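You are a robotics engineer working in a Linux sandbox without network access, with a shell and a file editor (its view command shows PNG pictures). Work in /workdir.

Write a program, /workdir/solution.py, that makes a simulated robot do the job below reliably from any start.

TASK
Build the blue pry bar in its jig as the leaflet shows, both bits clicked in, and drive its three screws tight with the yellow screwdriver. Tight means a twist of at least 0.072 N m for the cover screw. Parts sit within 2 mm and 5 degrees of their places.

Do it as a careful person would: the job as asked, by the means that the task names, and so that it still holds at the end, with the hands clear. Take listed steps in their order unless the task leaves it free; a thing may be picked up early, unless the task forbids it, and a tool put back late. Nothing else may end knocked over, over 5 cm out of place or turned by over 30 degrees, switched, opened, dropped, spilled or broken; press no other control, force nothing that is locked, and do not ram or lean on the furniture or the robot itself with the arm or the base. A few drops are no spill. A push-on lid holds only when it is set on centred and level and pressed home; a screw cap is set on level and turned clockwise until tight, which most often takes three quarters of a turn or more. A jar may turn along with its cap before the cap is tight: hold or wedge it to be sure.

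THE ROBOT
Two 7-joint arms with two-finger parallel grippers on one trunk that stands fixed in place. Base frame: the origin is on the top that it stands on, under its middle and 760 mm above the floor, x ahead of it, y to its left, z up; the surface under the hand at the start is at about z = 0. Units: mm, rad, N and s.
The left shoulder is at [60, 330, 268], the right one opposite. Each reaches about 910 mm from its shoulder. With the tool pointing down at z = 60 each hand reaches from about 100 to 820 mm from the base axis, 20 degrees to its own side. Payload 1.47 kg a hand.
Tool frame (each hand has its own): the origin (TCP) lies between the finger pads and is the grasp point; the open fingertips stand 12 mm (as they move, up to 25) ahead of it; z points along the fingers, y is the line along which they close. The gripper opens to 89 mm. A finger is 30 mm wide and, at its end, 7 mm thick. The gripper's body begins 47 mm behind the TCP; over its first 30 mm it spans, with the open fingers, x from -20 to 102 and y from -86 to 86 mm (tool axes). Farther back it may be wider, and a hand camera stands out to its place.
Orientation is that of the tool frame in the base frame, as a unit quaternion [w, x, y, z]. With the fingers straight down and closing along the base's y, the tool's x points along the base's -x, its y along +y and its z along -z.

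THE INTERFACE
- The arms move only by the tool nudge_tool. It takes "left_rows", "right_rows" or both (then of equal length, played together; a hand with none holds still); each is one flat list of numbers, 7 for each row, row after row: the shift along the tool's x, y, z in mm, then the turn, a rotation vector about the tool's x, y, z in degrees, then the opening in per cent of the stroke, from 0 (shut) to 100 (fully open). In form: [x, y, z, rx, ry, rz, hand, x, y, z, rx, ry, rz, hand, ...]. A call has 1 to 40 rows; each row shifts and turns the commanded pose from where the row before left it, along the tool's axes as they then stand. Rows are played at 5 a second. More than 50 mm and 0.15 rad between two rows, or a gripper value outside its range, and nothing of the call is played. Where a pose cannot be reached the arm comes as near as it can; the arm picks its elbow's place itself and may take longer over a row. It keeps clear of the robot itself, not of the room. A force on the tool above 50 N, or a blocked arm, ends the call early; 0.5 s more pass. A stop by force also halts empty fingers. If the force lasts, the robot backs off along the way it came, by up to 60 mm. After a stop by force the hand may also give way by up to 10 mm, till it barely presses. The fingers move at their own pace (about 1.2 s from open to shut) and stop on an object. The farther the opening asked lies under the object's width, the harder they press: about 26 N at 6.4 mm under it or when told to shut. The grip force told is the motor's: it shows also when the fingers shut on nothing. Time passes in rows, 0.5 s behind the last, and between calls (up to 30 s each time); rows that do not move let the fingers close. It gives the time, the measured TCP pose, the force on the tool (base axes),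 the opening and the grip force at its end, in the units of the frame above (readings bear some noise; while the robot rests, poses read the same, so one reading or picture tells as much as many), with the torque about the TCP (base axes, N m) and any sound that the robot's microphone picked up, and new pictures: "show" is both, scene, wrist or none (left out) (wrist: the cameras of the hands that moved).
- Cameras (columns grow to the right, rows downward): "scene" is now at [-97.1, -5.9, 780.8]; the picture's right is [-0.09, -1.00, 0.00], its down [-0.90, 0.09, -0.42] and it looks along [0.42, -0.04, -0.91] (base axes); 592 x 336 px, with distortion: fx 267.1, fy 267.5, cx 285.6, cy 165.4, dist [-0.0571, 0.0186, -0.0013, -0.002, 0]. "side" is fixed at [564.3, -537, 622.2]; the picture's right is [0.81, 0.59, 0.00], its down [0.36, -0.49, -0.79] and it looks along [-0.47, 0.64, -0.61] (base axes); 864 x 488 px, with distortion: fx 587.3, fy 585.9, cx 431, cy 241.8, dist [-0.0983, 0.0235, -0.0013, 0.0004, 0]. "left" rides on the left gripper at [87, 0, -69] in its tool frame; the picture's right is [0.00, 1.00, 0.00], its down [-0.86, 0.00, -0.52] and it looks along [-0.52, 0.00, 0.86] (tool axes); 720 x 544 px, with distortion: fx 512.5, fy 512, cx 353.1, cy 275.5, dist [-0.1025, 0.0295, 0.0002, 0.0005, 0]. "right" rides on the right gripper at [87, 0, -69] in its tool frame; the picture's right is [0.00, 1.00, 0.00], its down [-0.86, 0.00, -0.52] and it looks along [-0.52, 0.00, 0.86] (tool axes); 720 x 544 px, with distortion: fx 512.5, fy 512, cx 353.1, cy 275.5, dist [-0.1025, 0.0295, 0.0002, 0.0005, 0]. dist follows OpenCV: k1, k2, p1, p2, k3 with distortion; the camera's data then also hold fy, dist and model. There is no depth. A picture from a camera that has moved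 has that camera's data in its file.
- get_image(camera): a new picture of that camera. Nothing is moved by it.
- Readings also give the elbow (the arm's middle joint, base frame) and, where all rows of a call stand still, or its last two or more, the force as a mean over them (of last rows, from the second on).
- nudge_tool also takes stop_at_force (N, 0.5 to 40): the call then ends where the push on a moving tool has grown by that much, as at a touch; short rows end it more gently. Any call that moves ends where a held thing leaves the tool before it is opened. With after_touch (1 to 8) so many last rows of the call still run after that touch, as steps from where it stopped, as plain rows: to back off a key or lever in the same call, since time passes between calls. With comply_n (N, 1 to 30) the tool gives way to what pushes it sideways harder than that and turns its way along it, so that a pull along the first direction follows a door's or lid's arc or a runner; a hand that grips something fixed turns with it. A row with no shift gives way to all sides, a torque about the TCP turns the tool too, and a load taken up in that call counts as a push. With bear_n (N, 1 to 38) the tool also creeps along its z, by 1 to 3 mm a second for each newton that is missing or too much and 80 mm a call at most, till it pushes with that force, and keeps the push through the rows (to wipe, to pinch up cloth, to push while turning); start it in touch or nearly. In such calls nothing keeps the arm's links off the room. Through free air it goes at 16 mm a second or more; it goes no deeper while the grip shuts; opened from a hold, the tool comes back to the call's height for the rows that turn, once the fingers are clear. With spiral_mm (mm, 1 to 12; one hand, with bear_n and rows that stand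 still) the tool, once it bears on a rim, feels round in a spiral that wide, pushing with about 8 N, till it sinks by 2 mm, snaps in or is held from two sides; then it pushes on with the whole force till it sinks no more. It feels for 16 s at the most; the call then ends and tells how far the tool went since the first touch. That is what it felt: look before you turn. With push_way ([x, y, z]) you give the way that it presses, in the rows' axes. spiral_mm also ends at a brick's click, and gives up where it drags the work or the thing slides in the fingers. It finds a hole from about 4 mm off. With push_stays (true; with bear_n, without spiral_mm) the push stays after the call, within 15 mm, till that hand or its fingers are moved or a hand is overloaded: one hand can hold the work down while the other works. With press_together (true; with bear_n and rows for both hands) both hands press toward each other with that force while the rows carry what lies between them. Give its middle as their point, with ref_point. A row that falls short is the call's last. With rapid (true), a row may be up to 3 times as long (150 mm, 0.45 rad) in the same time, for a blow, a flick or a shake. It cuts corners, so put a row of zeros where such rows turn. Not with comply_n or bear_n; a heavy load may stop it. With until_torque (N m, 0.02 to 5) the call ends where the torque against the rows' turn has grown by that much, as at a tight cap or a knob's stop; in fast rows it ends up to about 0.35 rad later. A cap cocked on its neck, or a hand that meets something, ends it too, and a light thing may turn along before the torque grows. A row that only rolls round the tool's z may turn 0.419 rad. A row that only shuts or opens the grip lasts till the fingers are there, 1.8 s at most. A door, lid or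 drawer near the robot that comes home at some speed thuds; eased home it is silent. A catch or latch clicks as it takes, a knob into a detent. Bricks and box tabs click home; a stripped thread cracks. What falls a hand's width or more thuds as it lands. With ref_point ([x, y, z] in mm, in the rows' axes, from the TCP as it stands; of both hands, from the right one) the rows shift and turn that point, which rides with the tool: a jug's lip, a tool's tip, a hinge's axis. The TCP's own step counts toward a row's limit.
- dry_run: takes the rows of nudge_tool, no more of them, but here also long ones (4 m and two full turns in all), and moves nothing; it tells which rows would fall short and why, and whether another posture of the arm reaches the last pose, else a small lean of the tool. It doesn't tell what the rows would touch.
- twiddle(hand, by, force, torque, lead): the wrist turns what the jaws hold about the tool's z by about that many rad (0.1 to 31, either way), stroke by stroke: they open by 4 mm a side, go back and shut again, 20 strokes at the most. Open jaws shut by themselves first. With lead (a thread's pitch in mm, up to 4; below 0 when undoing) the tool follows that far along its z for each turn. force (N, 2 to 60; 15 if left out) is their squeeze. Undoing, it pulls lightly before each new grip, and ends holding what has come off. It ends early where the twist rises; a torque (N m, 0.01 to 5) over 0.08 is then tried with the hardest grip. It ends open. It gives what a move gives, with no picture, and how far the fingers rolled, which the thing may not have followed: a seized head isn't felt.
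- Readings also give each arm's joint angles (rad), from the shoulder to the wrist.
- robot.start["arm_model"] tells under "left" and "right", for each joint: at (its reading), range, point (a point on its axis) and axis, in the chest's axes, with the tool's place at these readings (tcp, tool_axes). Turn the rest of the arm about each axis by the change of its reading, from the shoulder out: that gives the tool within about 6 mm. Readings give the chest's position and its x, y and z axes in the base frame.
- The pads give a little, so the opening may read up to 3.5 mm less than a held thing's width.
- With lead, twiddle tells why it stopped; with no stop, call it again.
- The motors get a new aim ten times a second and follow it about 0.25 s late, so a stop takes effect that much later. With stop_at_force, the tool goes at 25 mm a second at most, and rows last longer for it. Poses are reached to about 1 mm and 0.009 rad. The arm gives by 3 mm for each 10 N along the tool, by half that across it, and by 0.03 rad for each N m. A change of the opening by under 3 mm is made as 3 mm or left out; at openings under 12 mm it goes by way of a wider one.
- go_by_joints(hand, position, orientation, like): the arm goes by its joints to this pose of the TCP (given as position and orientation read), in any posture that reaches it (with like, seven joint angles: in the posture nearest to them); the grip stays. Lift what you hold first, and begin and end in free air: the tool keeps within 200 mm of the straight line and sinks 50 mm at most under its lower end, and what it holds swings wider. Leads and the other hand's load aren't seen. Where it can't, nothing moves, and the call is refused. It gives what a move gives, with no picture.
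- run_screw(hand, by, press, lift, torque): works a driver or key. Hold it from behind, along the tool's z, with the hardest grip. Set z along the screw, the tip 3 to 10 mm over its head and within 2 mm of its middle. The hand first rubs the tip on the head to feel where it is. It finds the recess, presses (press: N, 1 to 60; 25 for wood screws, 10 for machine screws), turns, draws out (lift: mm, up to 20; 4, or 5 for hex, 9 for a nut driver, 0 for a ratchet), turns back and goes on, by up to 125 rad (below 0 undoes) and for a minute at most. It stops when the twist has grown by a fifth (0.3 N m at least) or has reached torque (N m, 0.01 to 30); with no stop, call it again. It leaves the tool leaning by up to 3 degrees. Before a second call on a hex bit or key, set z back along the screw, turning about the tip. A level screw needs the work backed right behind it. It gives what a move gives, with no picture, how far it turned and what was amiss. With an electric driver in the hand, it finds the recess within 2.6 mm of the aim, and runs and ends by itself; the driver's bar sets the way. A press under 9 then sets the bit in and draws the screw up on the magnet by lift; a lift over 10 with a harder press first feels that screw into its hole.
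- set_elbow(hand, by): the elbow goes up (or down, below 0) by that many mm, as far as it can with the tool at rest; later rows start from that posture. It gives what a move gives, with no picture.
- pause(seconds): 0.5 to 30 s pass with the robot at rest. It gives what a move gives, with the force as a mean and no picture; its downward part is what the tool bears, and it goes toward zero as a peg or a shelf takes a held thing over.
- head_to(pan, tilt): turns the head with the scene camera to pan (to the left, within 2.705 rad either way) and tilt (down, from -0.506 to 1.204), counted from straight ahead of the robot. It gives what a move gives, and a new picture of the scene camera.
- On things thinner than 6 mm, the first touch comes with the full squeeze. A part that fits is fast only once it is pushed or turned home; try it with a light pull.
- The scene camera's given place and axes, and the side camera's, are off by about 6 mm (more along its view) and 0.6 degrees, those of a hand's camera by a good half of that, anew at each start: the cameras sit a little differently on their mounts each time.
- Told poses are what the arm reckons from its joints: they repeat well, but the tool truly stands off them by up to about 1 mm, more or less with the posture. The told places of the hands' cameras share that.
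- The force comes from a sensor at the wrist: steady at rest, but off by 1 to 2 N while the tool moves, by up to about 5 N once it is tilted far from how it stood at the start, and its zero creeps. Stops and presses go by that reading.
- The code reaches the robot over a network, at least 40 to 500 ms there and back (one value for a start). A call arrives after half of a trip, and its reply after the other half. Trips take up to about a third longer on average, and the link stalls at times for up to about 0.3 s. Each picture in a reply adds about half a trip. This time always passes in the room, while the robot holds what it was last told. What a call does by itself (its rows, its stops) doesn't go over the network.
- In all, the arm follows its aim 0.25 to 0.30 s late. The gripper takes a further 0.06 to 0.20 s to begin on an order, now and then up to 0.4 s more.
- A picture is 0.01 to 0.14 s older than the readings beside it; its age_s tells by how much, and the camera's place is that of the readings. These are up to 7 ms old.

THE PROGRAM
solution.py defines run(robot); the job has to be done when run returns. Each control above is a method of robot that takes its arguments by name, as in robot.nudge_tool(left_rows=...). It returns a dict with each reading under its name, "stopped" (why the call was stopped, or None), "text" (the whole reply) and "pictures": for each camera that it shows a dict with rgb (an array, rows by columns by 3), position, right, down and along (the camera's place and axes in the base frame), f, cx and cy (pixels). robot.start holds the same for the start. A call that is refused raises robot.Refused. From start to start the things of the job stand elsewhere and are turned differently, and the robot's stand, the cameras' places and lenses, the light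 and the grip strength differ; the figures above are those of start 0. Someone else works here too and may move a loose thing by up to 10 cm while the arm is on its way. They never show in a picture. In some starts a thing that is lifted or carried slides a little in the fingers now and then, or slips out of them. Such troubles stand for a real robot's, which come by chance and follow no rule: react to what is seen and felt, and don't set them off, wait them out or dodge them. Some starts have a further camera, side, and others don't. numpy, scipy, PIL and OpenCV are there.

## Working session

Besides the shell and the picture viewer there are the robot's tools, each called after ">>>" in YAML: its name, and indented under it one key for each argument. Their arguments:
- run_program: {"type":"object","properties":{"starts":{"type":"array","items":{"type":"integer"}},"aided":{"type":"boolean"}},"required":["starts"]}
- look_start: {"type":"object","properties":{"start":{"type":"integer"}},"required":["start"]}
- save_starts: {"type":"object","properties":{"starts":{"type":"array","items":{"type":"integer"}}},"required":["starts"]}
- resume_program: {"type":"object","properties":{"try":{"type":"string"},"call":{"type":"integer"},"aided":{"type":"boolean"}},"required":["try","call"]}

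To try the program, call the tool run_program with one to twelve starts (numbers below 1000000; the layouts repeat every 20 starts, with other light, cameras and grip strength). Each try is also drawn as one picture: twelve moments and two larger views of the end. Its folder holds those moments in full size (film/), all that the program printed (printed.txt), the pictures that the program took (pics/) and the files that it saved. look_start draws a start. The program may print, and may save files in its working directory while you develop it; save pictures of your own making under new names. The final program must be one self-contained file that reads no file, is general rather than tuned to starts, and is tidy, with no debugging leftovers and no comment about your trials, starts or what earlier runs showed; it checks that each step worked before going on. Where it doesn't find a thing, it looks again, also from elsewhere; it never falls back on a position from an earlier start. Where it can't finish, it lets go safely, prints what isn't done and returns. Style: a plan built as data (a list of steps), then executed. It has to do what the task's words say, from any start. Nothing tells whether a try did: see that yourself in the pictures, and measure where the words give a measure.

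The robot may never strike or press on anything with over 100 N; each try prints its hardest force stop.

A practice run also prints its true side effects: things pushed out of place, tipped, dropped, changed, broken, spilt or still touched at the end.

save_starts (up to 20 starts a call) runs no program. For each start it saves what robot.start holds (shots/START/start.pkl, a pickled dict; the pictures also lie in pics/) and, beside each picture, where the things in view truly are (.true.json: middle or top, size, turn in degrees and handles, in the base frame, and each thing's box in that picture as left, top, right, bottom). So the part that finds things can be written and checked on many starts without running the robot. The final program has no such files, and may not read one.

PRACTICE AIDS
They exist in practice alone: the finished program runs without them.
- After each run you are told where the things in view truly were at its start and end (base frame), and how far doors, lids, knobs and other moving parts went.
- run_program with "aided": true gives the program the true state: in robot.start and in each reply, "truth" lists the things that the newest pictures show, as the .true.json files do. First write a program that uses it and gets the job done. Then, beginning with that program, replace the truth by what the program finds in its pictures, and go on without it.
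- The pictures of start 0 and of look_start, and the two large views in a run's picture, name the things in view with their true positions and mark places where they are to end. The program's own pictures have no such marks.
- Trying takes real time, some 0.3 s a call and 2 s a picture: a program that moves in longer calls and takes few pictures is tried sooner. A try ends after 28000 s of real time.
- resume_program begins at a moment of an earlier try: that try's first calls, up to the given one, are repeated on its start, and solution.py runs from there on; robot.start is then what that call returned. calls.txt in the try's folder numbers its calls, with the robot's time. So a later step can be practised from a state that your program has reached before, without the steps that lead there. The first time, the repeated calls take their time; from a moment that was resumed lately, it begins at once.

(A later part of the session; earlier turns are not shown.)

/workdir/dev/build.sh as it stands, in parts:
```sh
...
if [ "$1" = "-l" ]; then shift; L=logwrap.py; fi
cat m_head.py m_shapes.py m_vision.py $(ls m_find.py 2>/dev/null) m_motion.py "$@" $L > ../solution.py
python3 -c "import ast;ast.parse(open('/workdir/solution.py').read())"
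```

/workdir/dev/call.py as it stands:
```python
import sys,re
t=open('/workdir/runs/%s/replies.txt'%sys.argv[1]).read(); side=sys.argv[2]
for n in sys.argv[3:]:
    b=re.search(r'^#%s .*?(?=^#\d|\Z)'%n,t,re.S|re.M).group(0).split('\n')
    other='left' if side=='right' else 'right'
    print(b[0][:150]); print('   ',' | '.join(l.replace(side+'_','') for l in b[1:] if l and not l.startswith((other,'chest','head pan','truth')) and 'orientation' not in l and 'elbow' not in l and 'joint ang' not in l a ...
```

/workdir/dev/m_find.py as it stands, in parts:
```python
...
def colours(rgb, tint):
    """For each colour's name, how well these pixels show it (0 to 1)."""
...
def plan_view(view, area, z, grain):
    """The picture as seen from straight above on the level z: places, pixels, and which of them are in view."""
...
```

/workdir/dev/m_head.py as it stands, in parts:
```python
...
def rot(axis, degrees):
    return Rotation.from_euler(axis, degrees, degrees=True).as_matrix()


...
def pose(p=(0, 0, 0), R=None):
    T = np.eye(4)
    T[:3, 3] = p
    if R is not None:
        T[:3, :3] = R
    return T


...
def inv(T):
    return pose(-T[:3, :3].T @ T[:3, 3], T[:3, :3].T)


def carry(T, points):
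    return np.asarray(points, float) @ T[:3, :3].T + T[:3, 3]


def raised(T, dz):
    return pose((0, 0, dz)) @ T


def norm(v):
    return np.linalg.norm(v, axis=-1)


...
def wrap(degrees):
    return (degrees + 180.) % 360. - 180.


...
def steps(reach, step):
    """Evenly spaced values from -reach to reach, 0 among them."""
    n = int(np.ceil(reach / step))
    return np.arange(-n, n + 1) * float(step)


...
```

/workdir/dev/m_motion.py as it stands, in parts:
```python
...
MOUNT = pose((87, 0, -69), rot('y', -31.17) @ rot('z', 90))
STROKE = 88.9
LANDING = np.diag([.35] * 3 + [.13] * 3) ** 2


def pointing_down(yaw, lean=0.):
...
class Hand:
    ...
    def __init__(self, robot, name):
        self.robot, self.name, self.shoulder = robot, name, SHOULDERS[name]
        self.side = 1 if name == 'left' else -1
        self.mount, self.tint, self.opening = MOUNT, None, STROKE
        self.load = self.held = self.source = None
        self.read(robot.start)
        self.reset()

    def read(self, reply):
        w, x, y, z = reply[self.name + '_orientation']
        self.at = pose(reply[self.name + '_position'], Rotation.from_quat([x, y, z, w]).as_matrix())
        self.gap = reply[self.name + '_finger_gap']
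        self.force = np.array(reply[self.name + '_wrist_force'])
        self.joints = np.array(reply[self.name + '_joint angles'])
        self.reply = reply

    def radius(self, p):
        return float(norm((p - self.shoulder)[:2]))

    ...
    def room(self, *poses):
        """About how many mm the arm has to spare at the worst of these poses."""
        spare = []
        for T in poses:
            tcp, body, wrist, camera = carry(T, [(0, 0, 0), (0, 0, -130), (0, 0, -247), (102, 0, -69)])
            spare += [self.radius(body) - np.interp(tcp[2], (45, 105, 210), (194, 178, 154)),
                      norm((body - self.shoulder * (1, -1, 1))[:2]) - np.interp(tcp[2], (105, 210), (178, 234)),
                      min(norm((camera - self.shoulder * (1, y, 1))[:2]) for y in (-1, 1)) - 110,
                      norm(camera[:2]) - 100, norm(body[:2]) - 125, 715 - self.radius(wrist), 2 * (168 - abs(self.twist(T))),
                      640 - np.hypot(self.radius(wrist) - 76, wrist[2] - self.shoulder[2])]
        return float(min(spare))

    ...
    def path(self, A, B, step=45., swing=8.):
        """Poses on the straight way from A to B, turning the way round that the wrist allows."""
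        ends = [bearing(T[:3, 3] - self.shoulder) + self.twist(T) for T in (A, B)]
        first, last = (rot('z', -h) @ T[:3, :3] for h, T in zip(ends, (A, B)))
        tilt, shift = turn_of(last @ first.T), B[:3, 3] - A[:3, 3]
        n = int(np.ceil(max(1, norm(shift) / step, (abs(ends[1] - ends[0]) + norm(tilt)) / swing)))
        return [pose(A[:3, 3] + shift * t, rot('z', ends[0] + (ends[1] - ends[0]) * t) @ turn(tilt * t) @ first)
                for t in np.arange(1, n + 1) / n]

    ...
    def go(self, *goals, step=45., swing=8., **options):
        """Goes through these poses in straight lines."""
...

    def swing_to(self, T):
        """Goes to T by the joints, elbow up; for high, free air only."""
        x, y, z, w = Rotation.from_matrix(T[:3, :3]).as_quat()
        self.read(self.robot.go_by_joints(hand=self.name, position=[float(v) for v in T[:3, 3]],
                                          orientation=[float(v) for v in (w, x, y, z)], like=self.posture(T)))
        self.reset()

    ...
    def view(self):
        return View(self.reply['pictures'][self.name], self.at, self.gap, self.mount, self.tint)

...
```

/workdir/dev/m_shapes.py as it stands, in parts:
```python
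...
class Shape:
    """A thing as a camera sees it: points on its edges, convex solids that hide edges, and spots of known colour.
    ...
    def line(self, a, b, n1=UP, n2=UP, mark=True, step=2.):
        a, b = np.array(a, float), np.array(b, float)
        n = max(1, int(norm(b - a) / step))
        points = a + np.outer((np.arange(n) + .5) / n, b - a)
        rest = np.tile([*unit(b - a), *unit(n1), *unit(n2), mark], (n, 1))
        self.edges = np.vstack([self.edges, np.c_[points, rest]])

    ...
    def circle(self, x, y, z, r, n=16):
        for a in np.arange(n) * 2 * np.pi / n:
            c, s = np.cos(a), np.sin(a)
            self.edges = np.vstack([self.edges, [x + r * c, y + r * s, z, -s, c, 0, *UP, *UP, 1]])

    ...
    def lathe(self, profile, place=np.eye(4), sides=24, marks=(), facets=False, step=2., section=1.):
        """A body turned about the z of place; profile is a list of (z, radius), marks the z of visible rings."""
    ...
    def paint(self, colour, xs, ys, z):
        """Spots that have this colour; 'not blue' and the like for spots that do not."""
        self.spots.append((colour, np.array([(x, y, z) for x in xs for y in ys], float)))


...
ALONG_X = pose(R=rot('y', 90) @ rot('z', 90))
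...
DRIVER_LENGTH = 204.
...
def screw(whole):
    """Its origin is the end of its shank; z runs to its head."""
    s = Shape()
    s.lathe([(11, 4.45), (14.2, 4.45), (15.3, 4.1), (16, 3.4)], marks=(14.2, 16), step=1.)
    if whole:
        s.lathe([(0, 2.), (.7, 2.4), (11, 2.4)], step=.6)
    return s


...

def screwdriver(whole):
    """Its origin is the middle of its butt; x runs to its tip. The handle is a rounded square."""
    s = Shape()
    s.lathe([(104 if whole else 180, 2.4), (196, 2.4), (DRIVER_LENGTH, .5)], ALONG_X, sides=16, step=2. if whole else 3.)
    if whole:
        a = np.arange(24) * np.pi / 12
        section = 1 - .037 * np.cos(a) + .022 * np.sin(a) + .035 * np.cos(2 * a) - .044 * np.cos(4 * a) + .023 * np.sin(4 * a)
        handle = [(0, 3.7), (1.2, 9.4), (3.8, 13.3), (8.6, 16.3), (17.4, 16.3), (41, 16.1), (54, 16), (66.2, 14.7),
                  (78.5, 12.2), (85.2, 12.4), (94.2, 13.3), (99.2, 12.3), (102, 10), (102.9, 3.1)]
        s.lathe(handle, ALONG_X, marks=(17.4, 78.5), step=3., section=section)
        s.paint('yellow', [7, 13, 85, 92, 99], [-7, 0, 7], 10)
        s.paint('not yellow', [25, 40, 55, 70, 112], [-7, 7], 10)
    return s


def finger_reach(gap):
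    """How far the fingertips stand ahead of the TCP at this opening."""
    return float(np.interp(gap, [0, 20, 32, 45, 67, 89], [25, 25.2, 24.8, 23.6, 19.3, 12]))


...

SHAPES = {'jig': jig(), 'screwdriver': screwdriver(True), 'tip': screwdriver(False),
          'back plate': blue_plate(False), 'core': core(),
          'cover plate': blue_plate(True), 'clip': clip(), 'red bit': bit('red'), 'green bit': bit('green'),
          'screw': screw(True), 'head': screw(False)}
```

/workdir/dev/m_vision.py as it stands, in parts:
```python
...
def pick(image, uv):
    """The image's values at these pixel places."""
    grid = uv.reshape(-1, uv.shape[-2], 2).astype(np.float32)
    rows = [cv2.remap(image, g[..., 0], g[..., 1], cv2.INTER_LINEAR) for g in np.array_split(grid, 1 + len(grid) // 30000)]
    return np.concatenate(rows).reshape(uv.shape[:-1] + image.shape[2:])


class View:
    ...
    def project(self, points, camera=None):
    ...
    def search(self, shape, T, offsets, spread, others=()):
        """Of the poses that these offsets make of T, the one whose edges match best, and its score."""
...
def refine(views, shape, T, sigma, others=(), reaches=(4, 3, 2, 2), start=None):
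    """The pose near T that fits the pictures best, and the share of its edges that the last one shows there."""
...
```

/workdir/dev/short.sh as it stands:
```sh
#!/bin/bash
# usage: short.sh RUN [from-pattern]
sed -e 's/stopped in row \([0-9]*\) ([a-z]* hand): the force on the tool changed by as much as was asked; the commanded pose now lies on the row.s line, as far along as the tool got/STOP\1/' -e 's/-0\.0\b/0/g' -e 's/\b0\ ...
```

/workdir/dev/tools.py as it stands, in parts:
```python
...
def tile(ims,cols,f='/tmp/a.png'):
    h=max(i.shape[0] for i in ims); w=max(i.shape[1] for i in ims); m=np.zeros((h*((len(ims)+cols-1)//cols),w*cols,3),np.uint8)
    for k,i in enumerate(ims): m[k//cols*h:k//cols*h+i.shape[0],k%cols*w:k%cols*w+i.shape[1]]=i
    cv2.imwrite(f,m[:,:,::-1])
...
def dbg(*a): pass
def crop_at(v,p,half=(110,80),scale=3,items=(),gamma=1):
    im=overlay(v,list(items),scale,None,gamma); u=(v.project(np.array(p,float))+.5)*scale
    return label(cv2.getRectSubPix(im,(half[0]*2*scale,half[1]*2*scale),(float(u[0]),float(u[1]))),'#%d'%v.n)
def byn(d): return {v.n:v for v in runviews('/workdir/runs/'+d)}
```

```bash
cd /workdir; cat > /tmp/v.py <<'E'
exec(open('/workdir/dev/tools.py').read())
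import re
rows=[]
for run in ('021_start13','023_start13'):
    for l in open('/workdir/runs/%s/dbg.txt'%run):
        m=re.search(r"right_position: (\[.*?\]).*right_orientation: (\[.*?\])",l)
        if m:
            p=eval(m.group(1)); w,x,y,z=eval(m.group(2)); T=pose(p,Rotation.from_quat([x,y,z,w]).as_matrix()); rows.append(T)
A=np.vstack([np.c_[T[:2,:2],-np.eye(2)] for T in rows]); b=np.concatenate([-T[:2,3]-171.7*T[:2,2] for T in rows])
x=np.linalg.lstsq(A,b,rcond=None)[0]; print(x, (A@x-b).round(2))
V=byn('020_start13'); ims=[]
for n in (219,220,221,223,225):
    v=V[n]; held=V[221].reply['state']['hands']['right']['held']; T=v.tool@held
    T2,s=refine([v],SHAPES['tip'],T,(1.5,2,2,.01,.3,.3),reaches=(4,3,2,2))
    print(n,s,carry(inv(v.tool)@T2,(204,0,0)).round(2), carry(held,(204,0,0)).round(2))
    ims.append(crop_at(v,carry(T,(196,0,0)),(30,40),8,[(SHAPES['screwdriver'],T)]))
st=V[221].reply['state']['job']; print(carry(st['jig']@st['built']['rear screw'],(0,0,16)))
tile(ims[:1]+ims[3:],3)
E
timeout 200 python3 /tmp/v.py
```

```text
[ -6.94126118  -1.13379878 235.4132526  -71.27825692] [-0.66  0.17 -0.16 -0.26 -0.42 -0.42  0.17  0.03  0.34 -0.16  0.4  -0.08
  0.2  -0.14  0.03  0.24  0.1   0.62]
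219 0.41935483870967744 [ -1.97  -1.58 171.53] [ -1.5   -1.35 171.61]
220 0.41935483870967744 [ -2.1   -1.58 171.52] [ -1.5   -1.35 171.61]
221 0.45161290322580644 [ -1.43  -0.38 171.61] [ -1.5   -1.35 171.61]
223 0.41935483870967744 [ -1.4   -1.52 171.62] [ -1.5   -1.35 171.61]
225 0.3225806451612903 [ -1.66  -1.68 171.58] [ -1.5   -1.35 171.61]
[234.34002513 -69.68263141  42.26178172]
```

View /tmp/a.png

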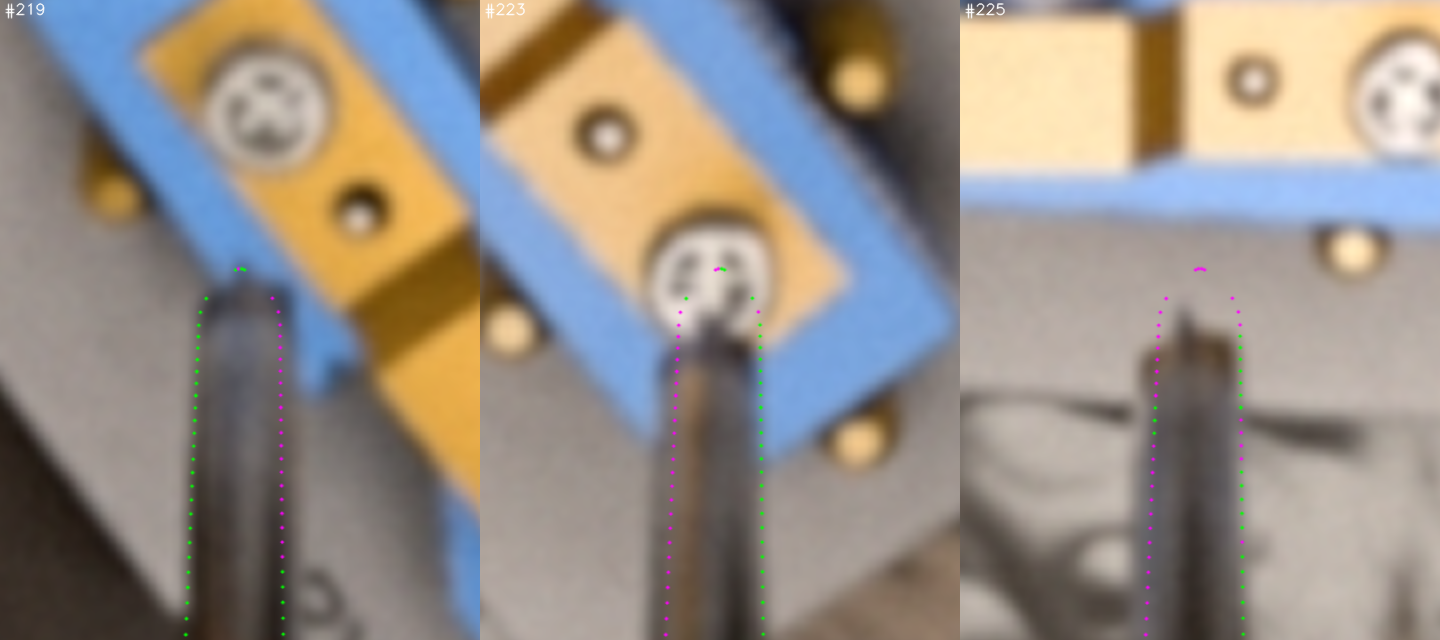

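```bash
cd /workdir; cat > /tmp/v.py <<'E'
exec(open('/workdir/dev/tools.py').read())
V=byn('020_start13'); ims=[]
T=V[208].reply['state']['job']['driver_home']
for n in (201,202):
    v=V[n]; ims.append(crop_at(v,carry(T,(196,0,0)),(30,40),8,[(SHAPES['screwdriver'],T)],.7))
held=V[221].reply['state']['hands']['right']['held']; mount=V[221].reply['mounts']['right']
a=np.degrees(5.44/171.7); H=pose(R=rot('y',-a))@held; print(carry(H,(204,0,0)))
for run in ('023_start13',):
  for n,v in byn(run).items():
    v.camera=v.tool@mount
    if n in (2,4,8,12): ims.append(crop_at(v,carry(v.tool@H,(196,0,0)),(30,40),8,[(SHAPES['screwdriver'],v.tool@H)]))
tile(ims,3)
E
timeout 200 python3 /tmp/v.py
```

```text
[ -6.93597413  -1.3502313  171.47807383]
```

View /tmp/a.png

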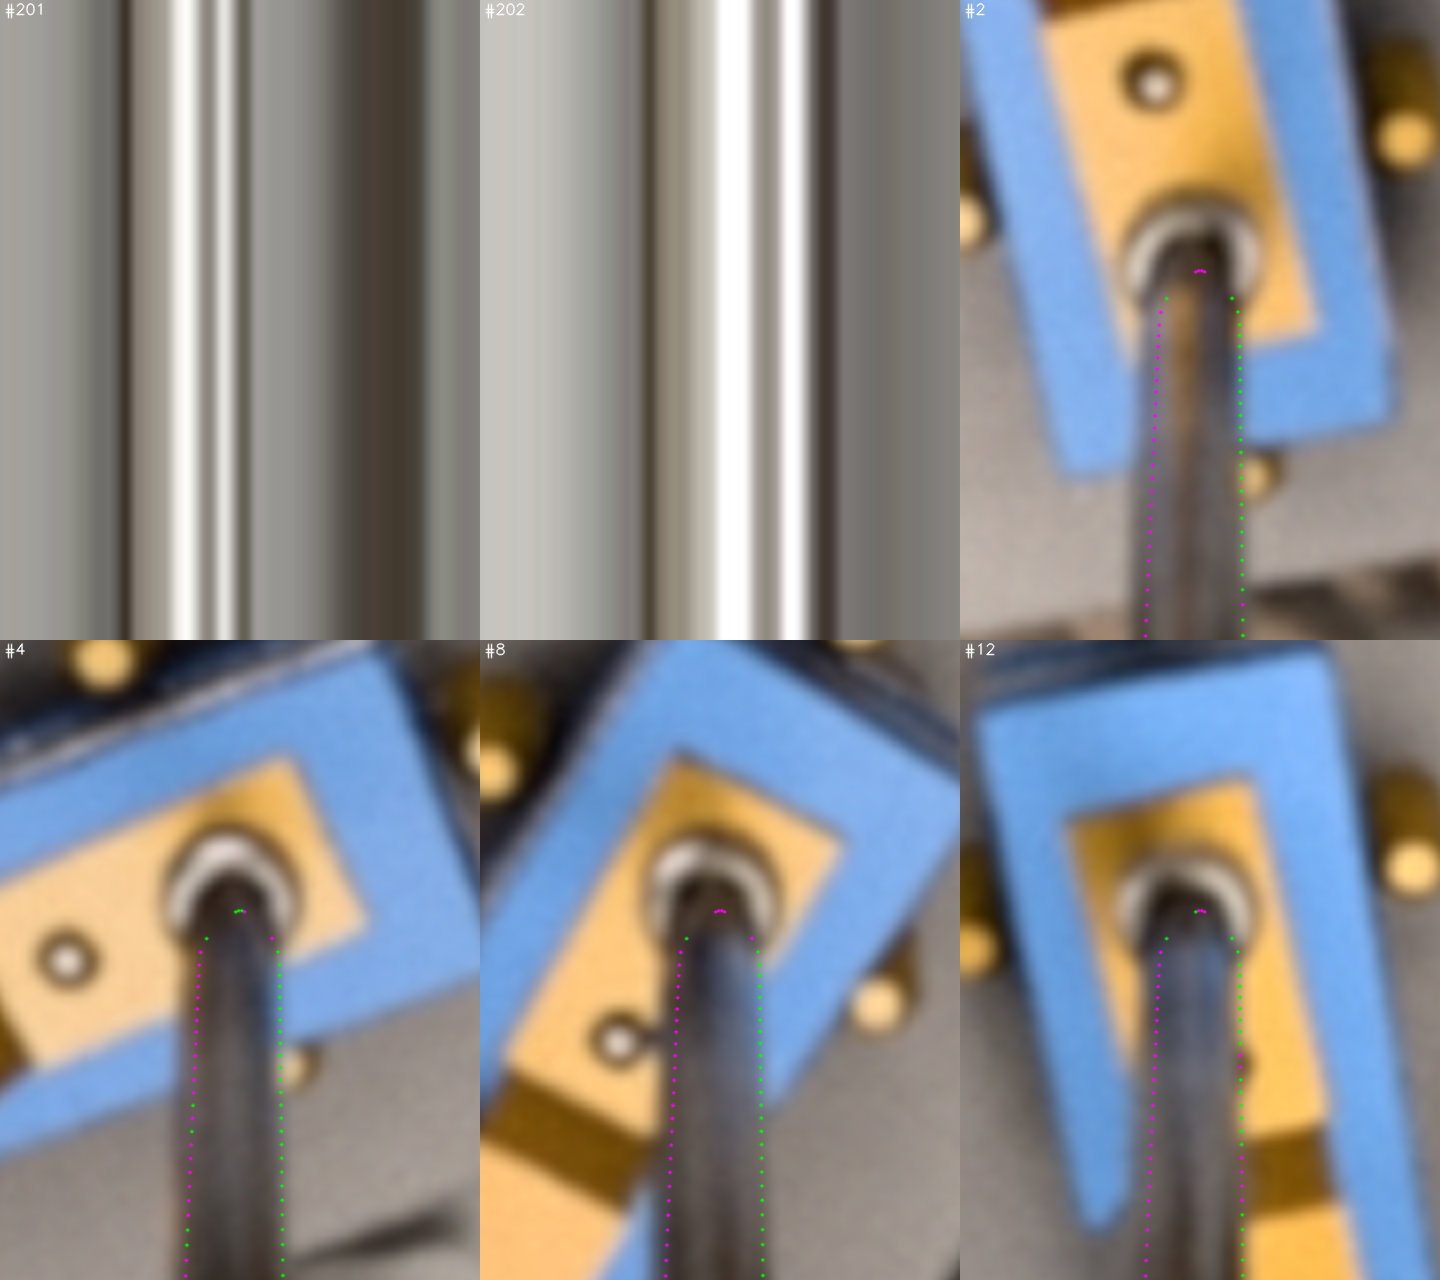

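```bash
cd /workdir/dev; cp m_job.py m_job_v1.py; python3 - <<'E'
import re
def sub(f, a, b, n=1):
    s=open(f).read(); assert s.count(a)>=1, (f,a); assert n!=1 or s.count(a)==1,(f,a,s.count(a)); open(f,'w').write(s.replace(a,b))
# shapes
sub('m_shapes.py',"""    s.lathe([(11, 4.45), (14.2, 4.45), (15.3, 4.1), (16, 3.4)], marks=(14.2, 16), step=1.)
""","""    s.lathe([(11, 4.45), (14.2, 4.45), (15.3, 4.15), (16, 3.65)], marks=(16,), step=1.)
    s.circle(0, 0, 16, 2.7, 24)
""")
s=open('m_shapes.py').read()
a=s.index('def screwdriver(whole)'); b=s.index('def finger_reach')
s=s[:a]+'''def screwdriver():
    """Its origin is the middle of its butt; x runs to its tip. The handle is a rounded square."""
    s = Shape()
    s.lathe([(104, 2.8), (200, 2.8), (DRIVER_LENGTH, .5)], ALONG_X, sides=16)
    a = np.arange(24) * np.pi / 12
    section = 1 - .037 * np.cos(a) + .022 * np.sin(a) + .035 * np.cos(2 * a) - .044 * np.cos(4 * a) + .023 * np.sin(4 * a)
    handle = [(0, 3.7), (1.2, 9.4), (3.8, 13.3), (8.6, 16.3), (17.4, 16.3), (41, 16.1), (54, 16), (66.2, 14.7),
              (78.5, 12.2), (85.2, 12.4), (94.2, 13.3), (99.2, 12.3), (102, 10), (102.9, 3.1)]
    s.lathe(handle, ALONG_X, marks=(17.4, 78.5), step=3., section=section)
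    s.paint('yellow', [7, 13, 85, 92, 99], [-7, 0, 7], 10)
    s.paint('not yellow', [25, 40, 55, 70, 112], [-7, 7], 10)
    return s


def driver_tip():
    """The outline of the screwdriver's end for the hand that holds it; its origin is the point, its axes the tool's."""
    s = Shape()
    for side in (-1, 1):
        s.line((0, 2.9 * side, -24), (0, 2.9 * side, -5), (1, 0, 0), (1, 0, 0), step=1.5)
        s.line((-1, 2.5 * side, 0), (-.5, .9 * side, 0), (1, 0, 0), (1, 0, 0), step=.2)
    return s


'''+s[b:]
s=s.replace("'screwdriver': screwdriver(True), 'tip': screwdriver(False),","'screwdriver': screwdriver(), 'tip': driver_tip(),")
open('m_shapes.py','w').write(s)

open('m_find.py','a').write('''

def find_leaflet(views):
    """The x at which the bright leaflet rises behind the work."""
    plans = [plan_view(view, (270, 460, -190, 30), 0, 2.) for view in views]
    light = np.min([np.where(seen, rgb.mean(2), 255) for _, rgb, seen in plans], 0)
    level = np.log(np.percentile(light, 10, axis=1) + 10)
    rise = level[4:] - level[:-4]
    return float(plans[0][0][3 + np.argmax(rise > .65 * rise.max()), 0, 0])


def colour_middle(view, colour, T, reach, ys):
    """Where along the x of T the middle of a patch of this colour lies."""
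    xs = steps(reach, .1)
    points = carry(T, [[(x, y, 0) for x in xs] for y in ys])
    has = colours(pick(view.smooth, view.project(points)), view.tint)[colour].sum(0)
    return float(has @ xs / (has.sum() + 1e-6))
''')

# motion
sub('m_motion.py',"""        self.load = self.held = self.source = None
""","""        self.load = self.held = self.source = None
        self.parked, self.leaflet = False, np.inf
""")
sub('m_motion.py',"""            spare += [self.radius(body) - np.interp(tcp[2], (45, 105, 210), (194, 178, 154)),
                      norm((body - self.shoulder * (1, -1, 1))[:2]) - np.interp(tcp[2], (105, 210), (178, 234)),
""","""            x, _, z = carry(T, HAND_CORNERS).T
            other = (body - self.shoulder * (1, -1, 1))[:2]
            spare += [self.radius(body) - np.interp(tcp[2], (45, 105, 210), (194, 178, 154)),
                      norm(other) - np.interp(abs(other[1]), (15, 70), (169, 144)) - np.interp(tcp[2], (105, 210), (0, 28)),
                      (self.leaflet + .72 * z - x).min(),
""")
sub('m_motion.py',"""STROKE = 88.9
""","""STROKE = 88.9
HAND_CORNERS = [(x, side * y, z) for x, y, z in ((-15, 25, 25), (15, 25, 25), (-20, 86, -47), (20, 86, -47), (102, 25, -47))
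                for side in (-1, 1)]
""")
sub('m_motion.py',"""        first, last = (rot('z', -h)""","""        if abs(ends[1] - ends[0]) > 345:
            ends[1] = ends[0] + wrap(ends[1] - ends[0])
        first, last = (rot('z', -h)""")
sub('m_motion.py',"""    def swing_to(self, T):""","""    def land(self, goal, point, within):
        \"\"\"Comes down on goal again and again, till this point of the tool is that near its place, seen from above.\"\"\"
        for _ in range(6):
            aim = pose(goal[:3, 3] + (goal - self.at)[:3, :3] @ point, self.aim[:3, :3])
            self.go(raised(aim, 2), aim)
            if norm((carry(self.at, point) - carry(goal, point))[:2]) < within:
                return

    def swing_to(self, T):""")
E
grep -n "def land" -A8 m_motion.py
```

```text
152:    def land(self, goal, point, within):
153-        """Comes down on goal again and again, till this point of the tool is that near its place, seen from above."""
154-        for _ in range(6):
155-            aim = pose(goal[:3, 3] + (goal - self.at)[:3, :3] @ point, self.aim[:3, :3])
156-            self.go(raised(aim, 2), aim)
157-            if norm((carry(self.at, point) - carry(goal, point))[:2]) < within:
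158-                return
159-
160-    def swing_to(self, T):
```

```bash
cd /workdir; for r in 016_start13 017_start13 017_start0; do echo $r; dev/short.sh $r | grep 'step\|hover\|short\|hand ' | grep -v "Job\|click" | awk '{printf "%s ", $0; if ($2=="short") print ""}' | sed 's/== step//g; s/cpu [0-9]*//g; s/  */ /g' | cut -c1-230; done; python3 dev/call.py 017_start13 right 141 142 165 166 | cut -c1-420
```

```text
016_start13
#0 0 find_jig #8 1 make_room #8 2 ('back plate',) #8 hand right -84.76 29.72 #17 hover off [0 -0.1 -0.4|0.1 -0.3 0.2] #18 short 5.42 [-0.1, 0.1, -0.9] STOP8 [0 0.2 -4.9|0.1 -0.3 0.2] 
#20 hover off [0.1 0.1 0|0 -0.2 0.2] #21 short 0.85 [-0.4, 0.1, 1.0] None [-0.2 -0.1 -0.4|0 0 0.2] 
#25 3 ('core',) #25 hand right -84.73 38.39 #34 hover off [-0.1 0.2 -0.7|0.1 0.1 0.1] #35 short -0.10 [0.1, 0, -1.9] None [0.1 -0.1 -1.4|0.1 0.1 0.1] 
#39 4 ('red bit',) #39 hand right 96.74 46.22 #48 hover off [0.5 -0.1 0.4|0 0.2 -0.1] #49 short 0.36 [0.2, 0.2, -0.3] None [0.1 -0.1 -0.7|0 0.2 -0.1] 
#53 5 ('red bit',) #60 6 ('green bit',) #60 hand right 99.59 39.90 #69 hover off [0.1 0.1 0.3|-0.1 0.2 0.1] #70 short 0.31 [0.2, 0.1, -0.1] None [0.4 0.1 -0.6|-0.2 0.3 0.1] 
#74 7 ('green bit',) #83 8 ('cover plate',) #83 hand right -84.78 46.12 #92 hover off [0.1 -0.4 -0.6|-0.1 0 0.2] #93 short 0.23 [-0.2, 0.2, -0.4] None [0 -0.2 -2.0|-0.1 0 0.2] 
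#97 9 ('clip',) #97 hand right -84.58 15.60 #106 hover off [-0.1 0.3 0.4|0.1 0 -0.1] #107 short 0.75 [-0.1, -0.3, 0.1] STOP7 [-0.8 0.1 -0.2|0 0 -0.1] 
#111 10 ('rear screw',) #111 hand right 0.00 43.88 #120 hover off [-0.2 -0.5 0.1|0.1 0 0.1] #121 short 0.95 [0, -0.2, -0.2] None [-0.7 0.1 -2.9|0 0 0.1] 
017_start13
#0 0 find_jig #8 1 make_room #8 2 ('back plate',) #8 hand right -84.80 29.62 #17 hover off [-0.1 0.3 -0.7|-0.1 -0.3 0] #18 short 0.60 [0, 0.1, -1.1] None [0 0.2 -0.1|0 0.2 0.1] 
#22 3 ('core',) #22 hand right -84.77 38.26 #31 hover off [-0.3 0.3 -1.1|0.3 0.1 0] #32 short 0.45 [0.1, 0.6, -1.7] None [-0.3 0.5 -1.9|0.1 0.1 0] 
#36 4 ('red bit',) #36 hand right 95.14 43.44 #45 hover off [-0.8 -0.1 0.4|0 0.2 0.1] #46 short 0.44 [0.3, -0.2, 0] STOP5 [-0.1 -0.2 -0.7|0 0.2 0.1] 
#50 5 ('red bit',) #57 6 ('green bit',) #57 hand right 98.78 38.89 #66 hover off [-0.7 0 -0.3|0 0.2 -0.1] #67 short -0.12 [1.1, -0.1, -0.3] None [0 -0.2 -0.2|0 0 -0.1] 
#71 7 ('green bit',) #78 8 ('cover plate',) #78 hand right -84.80 46.13 #87 hover off [0.3 0.3 -0.4|0 0.2 -0.1] #88 short 0.91 [-0.1, 0, 0.8] None [0 -0.3 -2.7|0 0.2 -0.1] 
#92 9 ('clip',) #92 hand right -84.62 15.49 #101 hover off [0.4 0.5 -1.2|0.4 0.1 0.2] #102 short 2.01 [0, -0.2, 0.2] STOP7 [0.4 0.5 -1.5|0.4 0.2 0.2] 
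#104 hover off [0.6 0.3 -0.4|0.3 0 0.2] #105 short -0.48 [0.4, 0.9, -0.2] None [-0.3 0 1.0|0.3 0 0.2] 
#109 10 ('rear screw',) #109 hand right 0.00 43.12 #116 TROUBLE the right hand stopped short: stopped in row 5 (right hand): the held thing left the tool; the commanded pose is now the measured one #122 hand right 90.00 43.66 #132
#146 11 ('middle screw',) #146 hand right 90.00 56.46 #156 hand right 0.00 56.83 #165 hover off [-0.1 0.2 -0.5|0.1 0 0.2] #166 short 8.40 [0, -0.5, 0.2] STOP4 [-0.7 0.3 -8.9|0.1 0 0.2] 
#168 hover off [-0.3 0.2 -0.2|0.1 0 0.2] #169 short 5.92 [0.1, -0.4, 0.5] STOP6 [-0.6 -0.1 -6.4|0.1 0 0.2] 
#171 hover off [-0.1 0.4 -0.4|0.1 0 0.2] #172 short 5.89 [0.1, -0.2, 0.5] STOP6 [-0.7 0 -6.4|0.1 0 0.2] 
#174 hover off [-0.1 -0.1 0.1|0.2 0 0.1] #175 short 8.52 [0, -0.2, 0.3] STOP4 [-0.9 -0.4 -9.0|0.2 0 0.1] 
#177 hover off [-0.2 0 -0.2|0.2 -0.1 0.2] #178 short 8.50 [-0.1, -0.4, 0.3] STOP4 [-0.6 0 -9.0|0.2 -0.1 0.2] 
#180 hover off [-0.3 -0.2 0.1|-0.2 0 0.1] #181 short 8.07 [0.1, -0.3, 0] STOP4 [-0.8 0.1 -8.6|-0.2 0 0.1] 
#183 hover off [0.2 0 -0.2|-0.3 -0.1 0.2] #184 short 0.76 [-0.4, -0.6, 1.3] STOP10 [-0.8 0.3 -1.3|-0.3 -0.1 0.2] 
#188 12 ('front screw',) #188 hand right -90.00 24.39 #198 hand right 90.00 21.57 #208 hand right -180.00 21.38 
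017_start0
#0 0 find_jig #8 1 make_room #8 2 ('back plate',) #8 hand right -87.72 21.49 #17 hover off [-0.2 -0.1 -0.6|0.1 0.2 0.3] #18 short 0.96 [0.1, -0.1, -0.4] STOP11 [0.1 0 -0.5|0.1 0.2 0.2] 
#22 3 ('core',) #22 hand right 91.87 71.05 #29 TROUBLE the right hand stopped short: stopped in row 5 (right hand): the held thing left the tool; the commanded pose is now the measured one #43 hand left -94.64 52.44 #52 hover off 
#55 hover off [-0.1 0.3 -0.5|0.1 0 0] #56 short 10.97 [-0.1, -0.3, -1.9] STOP5 [-0.2 0 -12.5|0.1 -0.3 0] 
#58 hover off [-0.5 0.1 -0.4|-0.1 -0.1 -0.1] #59 short 1.28 [0, -1.4, 1.0] None [-0.3 -0.6 -2.8|0.1 0.2 -0.1] 
#63 4 ('red bit',) #67 hand right 91.86 17.70 #76 hover off [-0.5 -0.2 -0.2|0.2 0.3 -0.2] #77 short -0.16 [1.3, -0.4, -0.1] None [-0.2 0 -0.1|0 0.3 -0.2] 
#81 5 ('red bit',) #88 6 ('green bit',) #88 hand right 91.99 39.05 #97 hover off [0.2 -0.1 -0.2|0 0.2 0.1] #98 short 0.66 [0, -0.7, 0.1] STOP5 [0.5 0 -1.0|0 0.2 0.1] 
#102 7 ('green bit',) #111 8 ('cover plate',) #111 hand right 92.00 81.51 #120 hover off [0.7 0.1 1.2|0.1 0.1 0] #121 short -0.12 [0.5, -0.1, -0.2] STOP7 [0.1 0.4 -1.7|0.1 0.1 0] 
#125 9 ('clip',) #154 TROUBLE the left hand stopped short: out of reach #156 TROUBLE the left hand stopped short: out of reach 
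#141 nudge_tool {'right_rows': '2 rows, last [0.0, 0.0, 0.0, 0.0, 0.0, 0.0, 0.0]'}
    time_s: 358.4 | position: [236.1, -71.7, 74.2] | wrist_force: [-0.1, -0.5, -0.1] | wrist_torque: [0.07, -0.02, 0.02] | finger_gap: 9.2 | grip_force: 28.1 | right joints allow a turn about the tool's z of: [0.349, -6.283]
#142 nudge_tool {'right_rows': '11 rows, last [0.0, 0.0, 0.0, -0.0, 0.0, 0.0, 0.0]', 'stop_at_force': 3.5}
    time_s: 361.4 | position: [235.4, -70.9, 64.0] | wrist_force: [-0.1, -0.4, -0.3] | wrist_torque: [0.08, 0.0, 0.02] | finger_gap: 9.2 | grip_force: 28.2 | right joints allow a turn about the tool's z of: [0.349, -6.283]
#165 nudge_tool {'right_rows': '2 rows, last [0.0, 0.0, 0.0, 0.0, 0.0, 0.0, 0.0]'}
    time_s: 428.2 | position: [235.1, -123.9, 73.7] | wrist_force: [0.2, -0.3, 0.1] | wrist_torque: [0.04, 0.03, 0.01] | finger_gap: 8.8 | grip_force: 28.1 | right joints allow a turn about the tool's z of: [1.222, -6.283]
#166 nudge_tool {'right_rows': '10 rows, last [0.0, 0.0, 0.0, 0.0, 0.0, -0.0, 0.0]', 'stop_at_force': 3.5}
    time_s: 429.8 | position: [235.0, -123.4, 71.1] | wrist_force: [0.0, -0.5, 0.2] | wrist_torque: [0.05, 0.0, 0.02] | finger_gap: 8.8 | grip_force: 27.9 | right joints allow a turn about the tool's z of: [1.222, -6.283] | stopped in row 4 (right hand): the force on the tool changed by as much as was asked; the commanded pose now lies on the row's line, as far along as the tool got
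```

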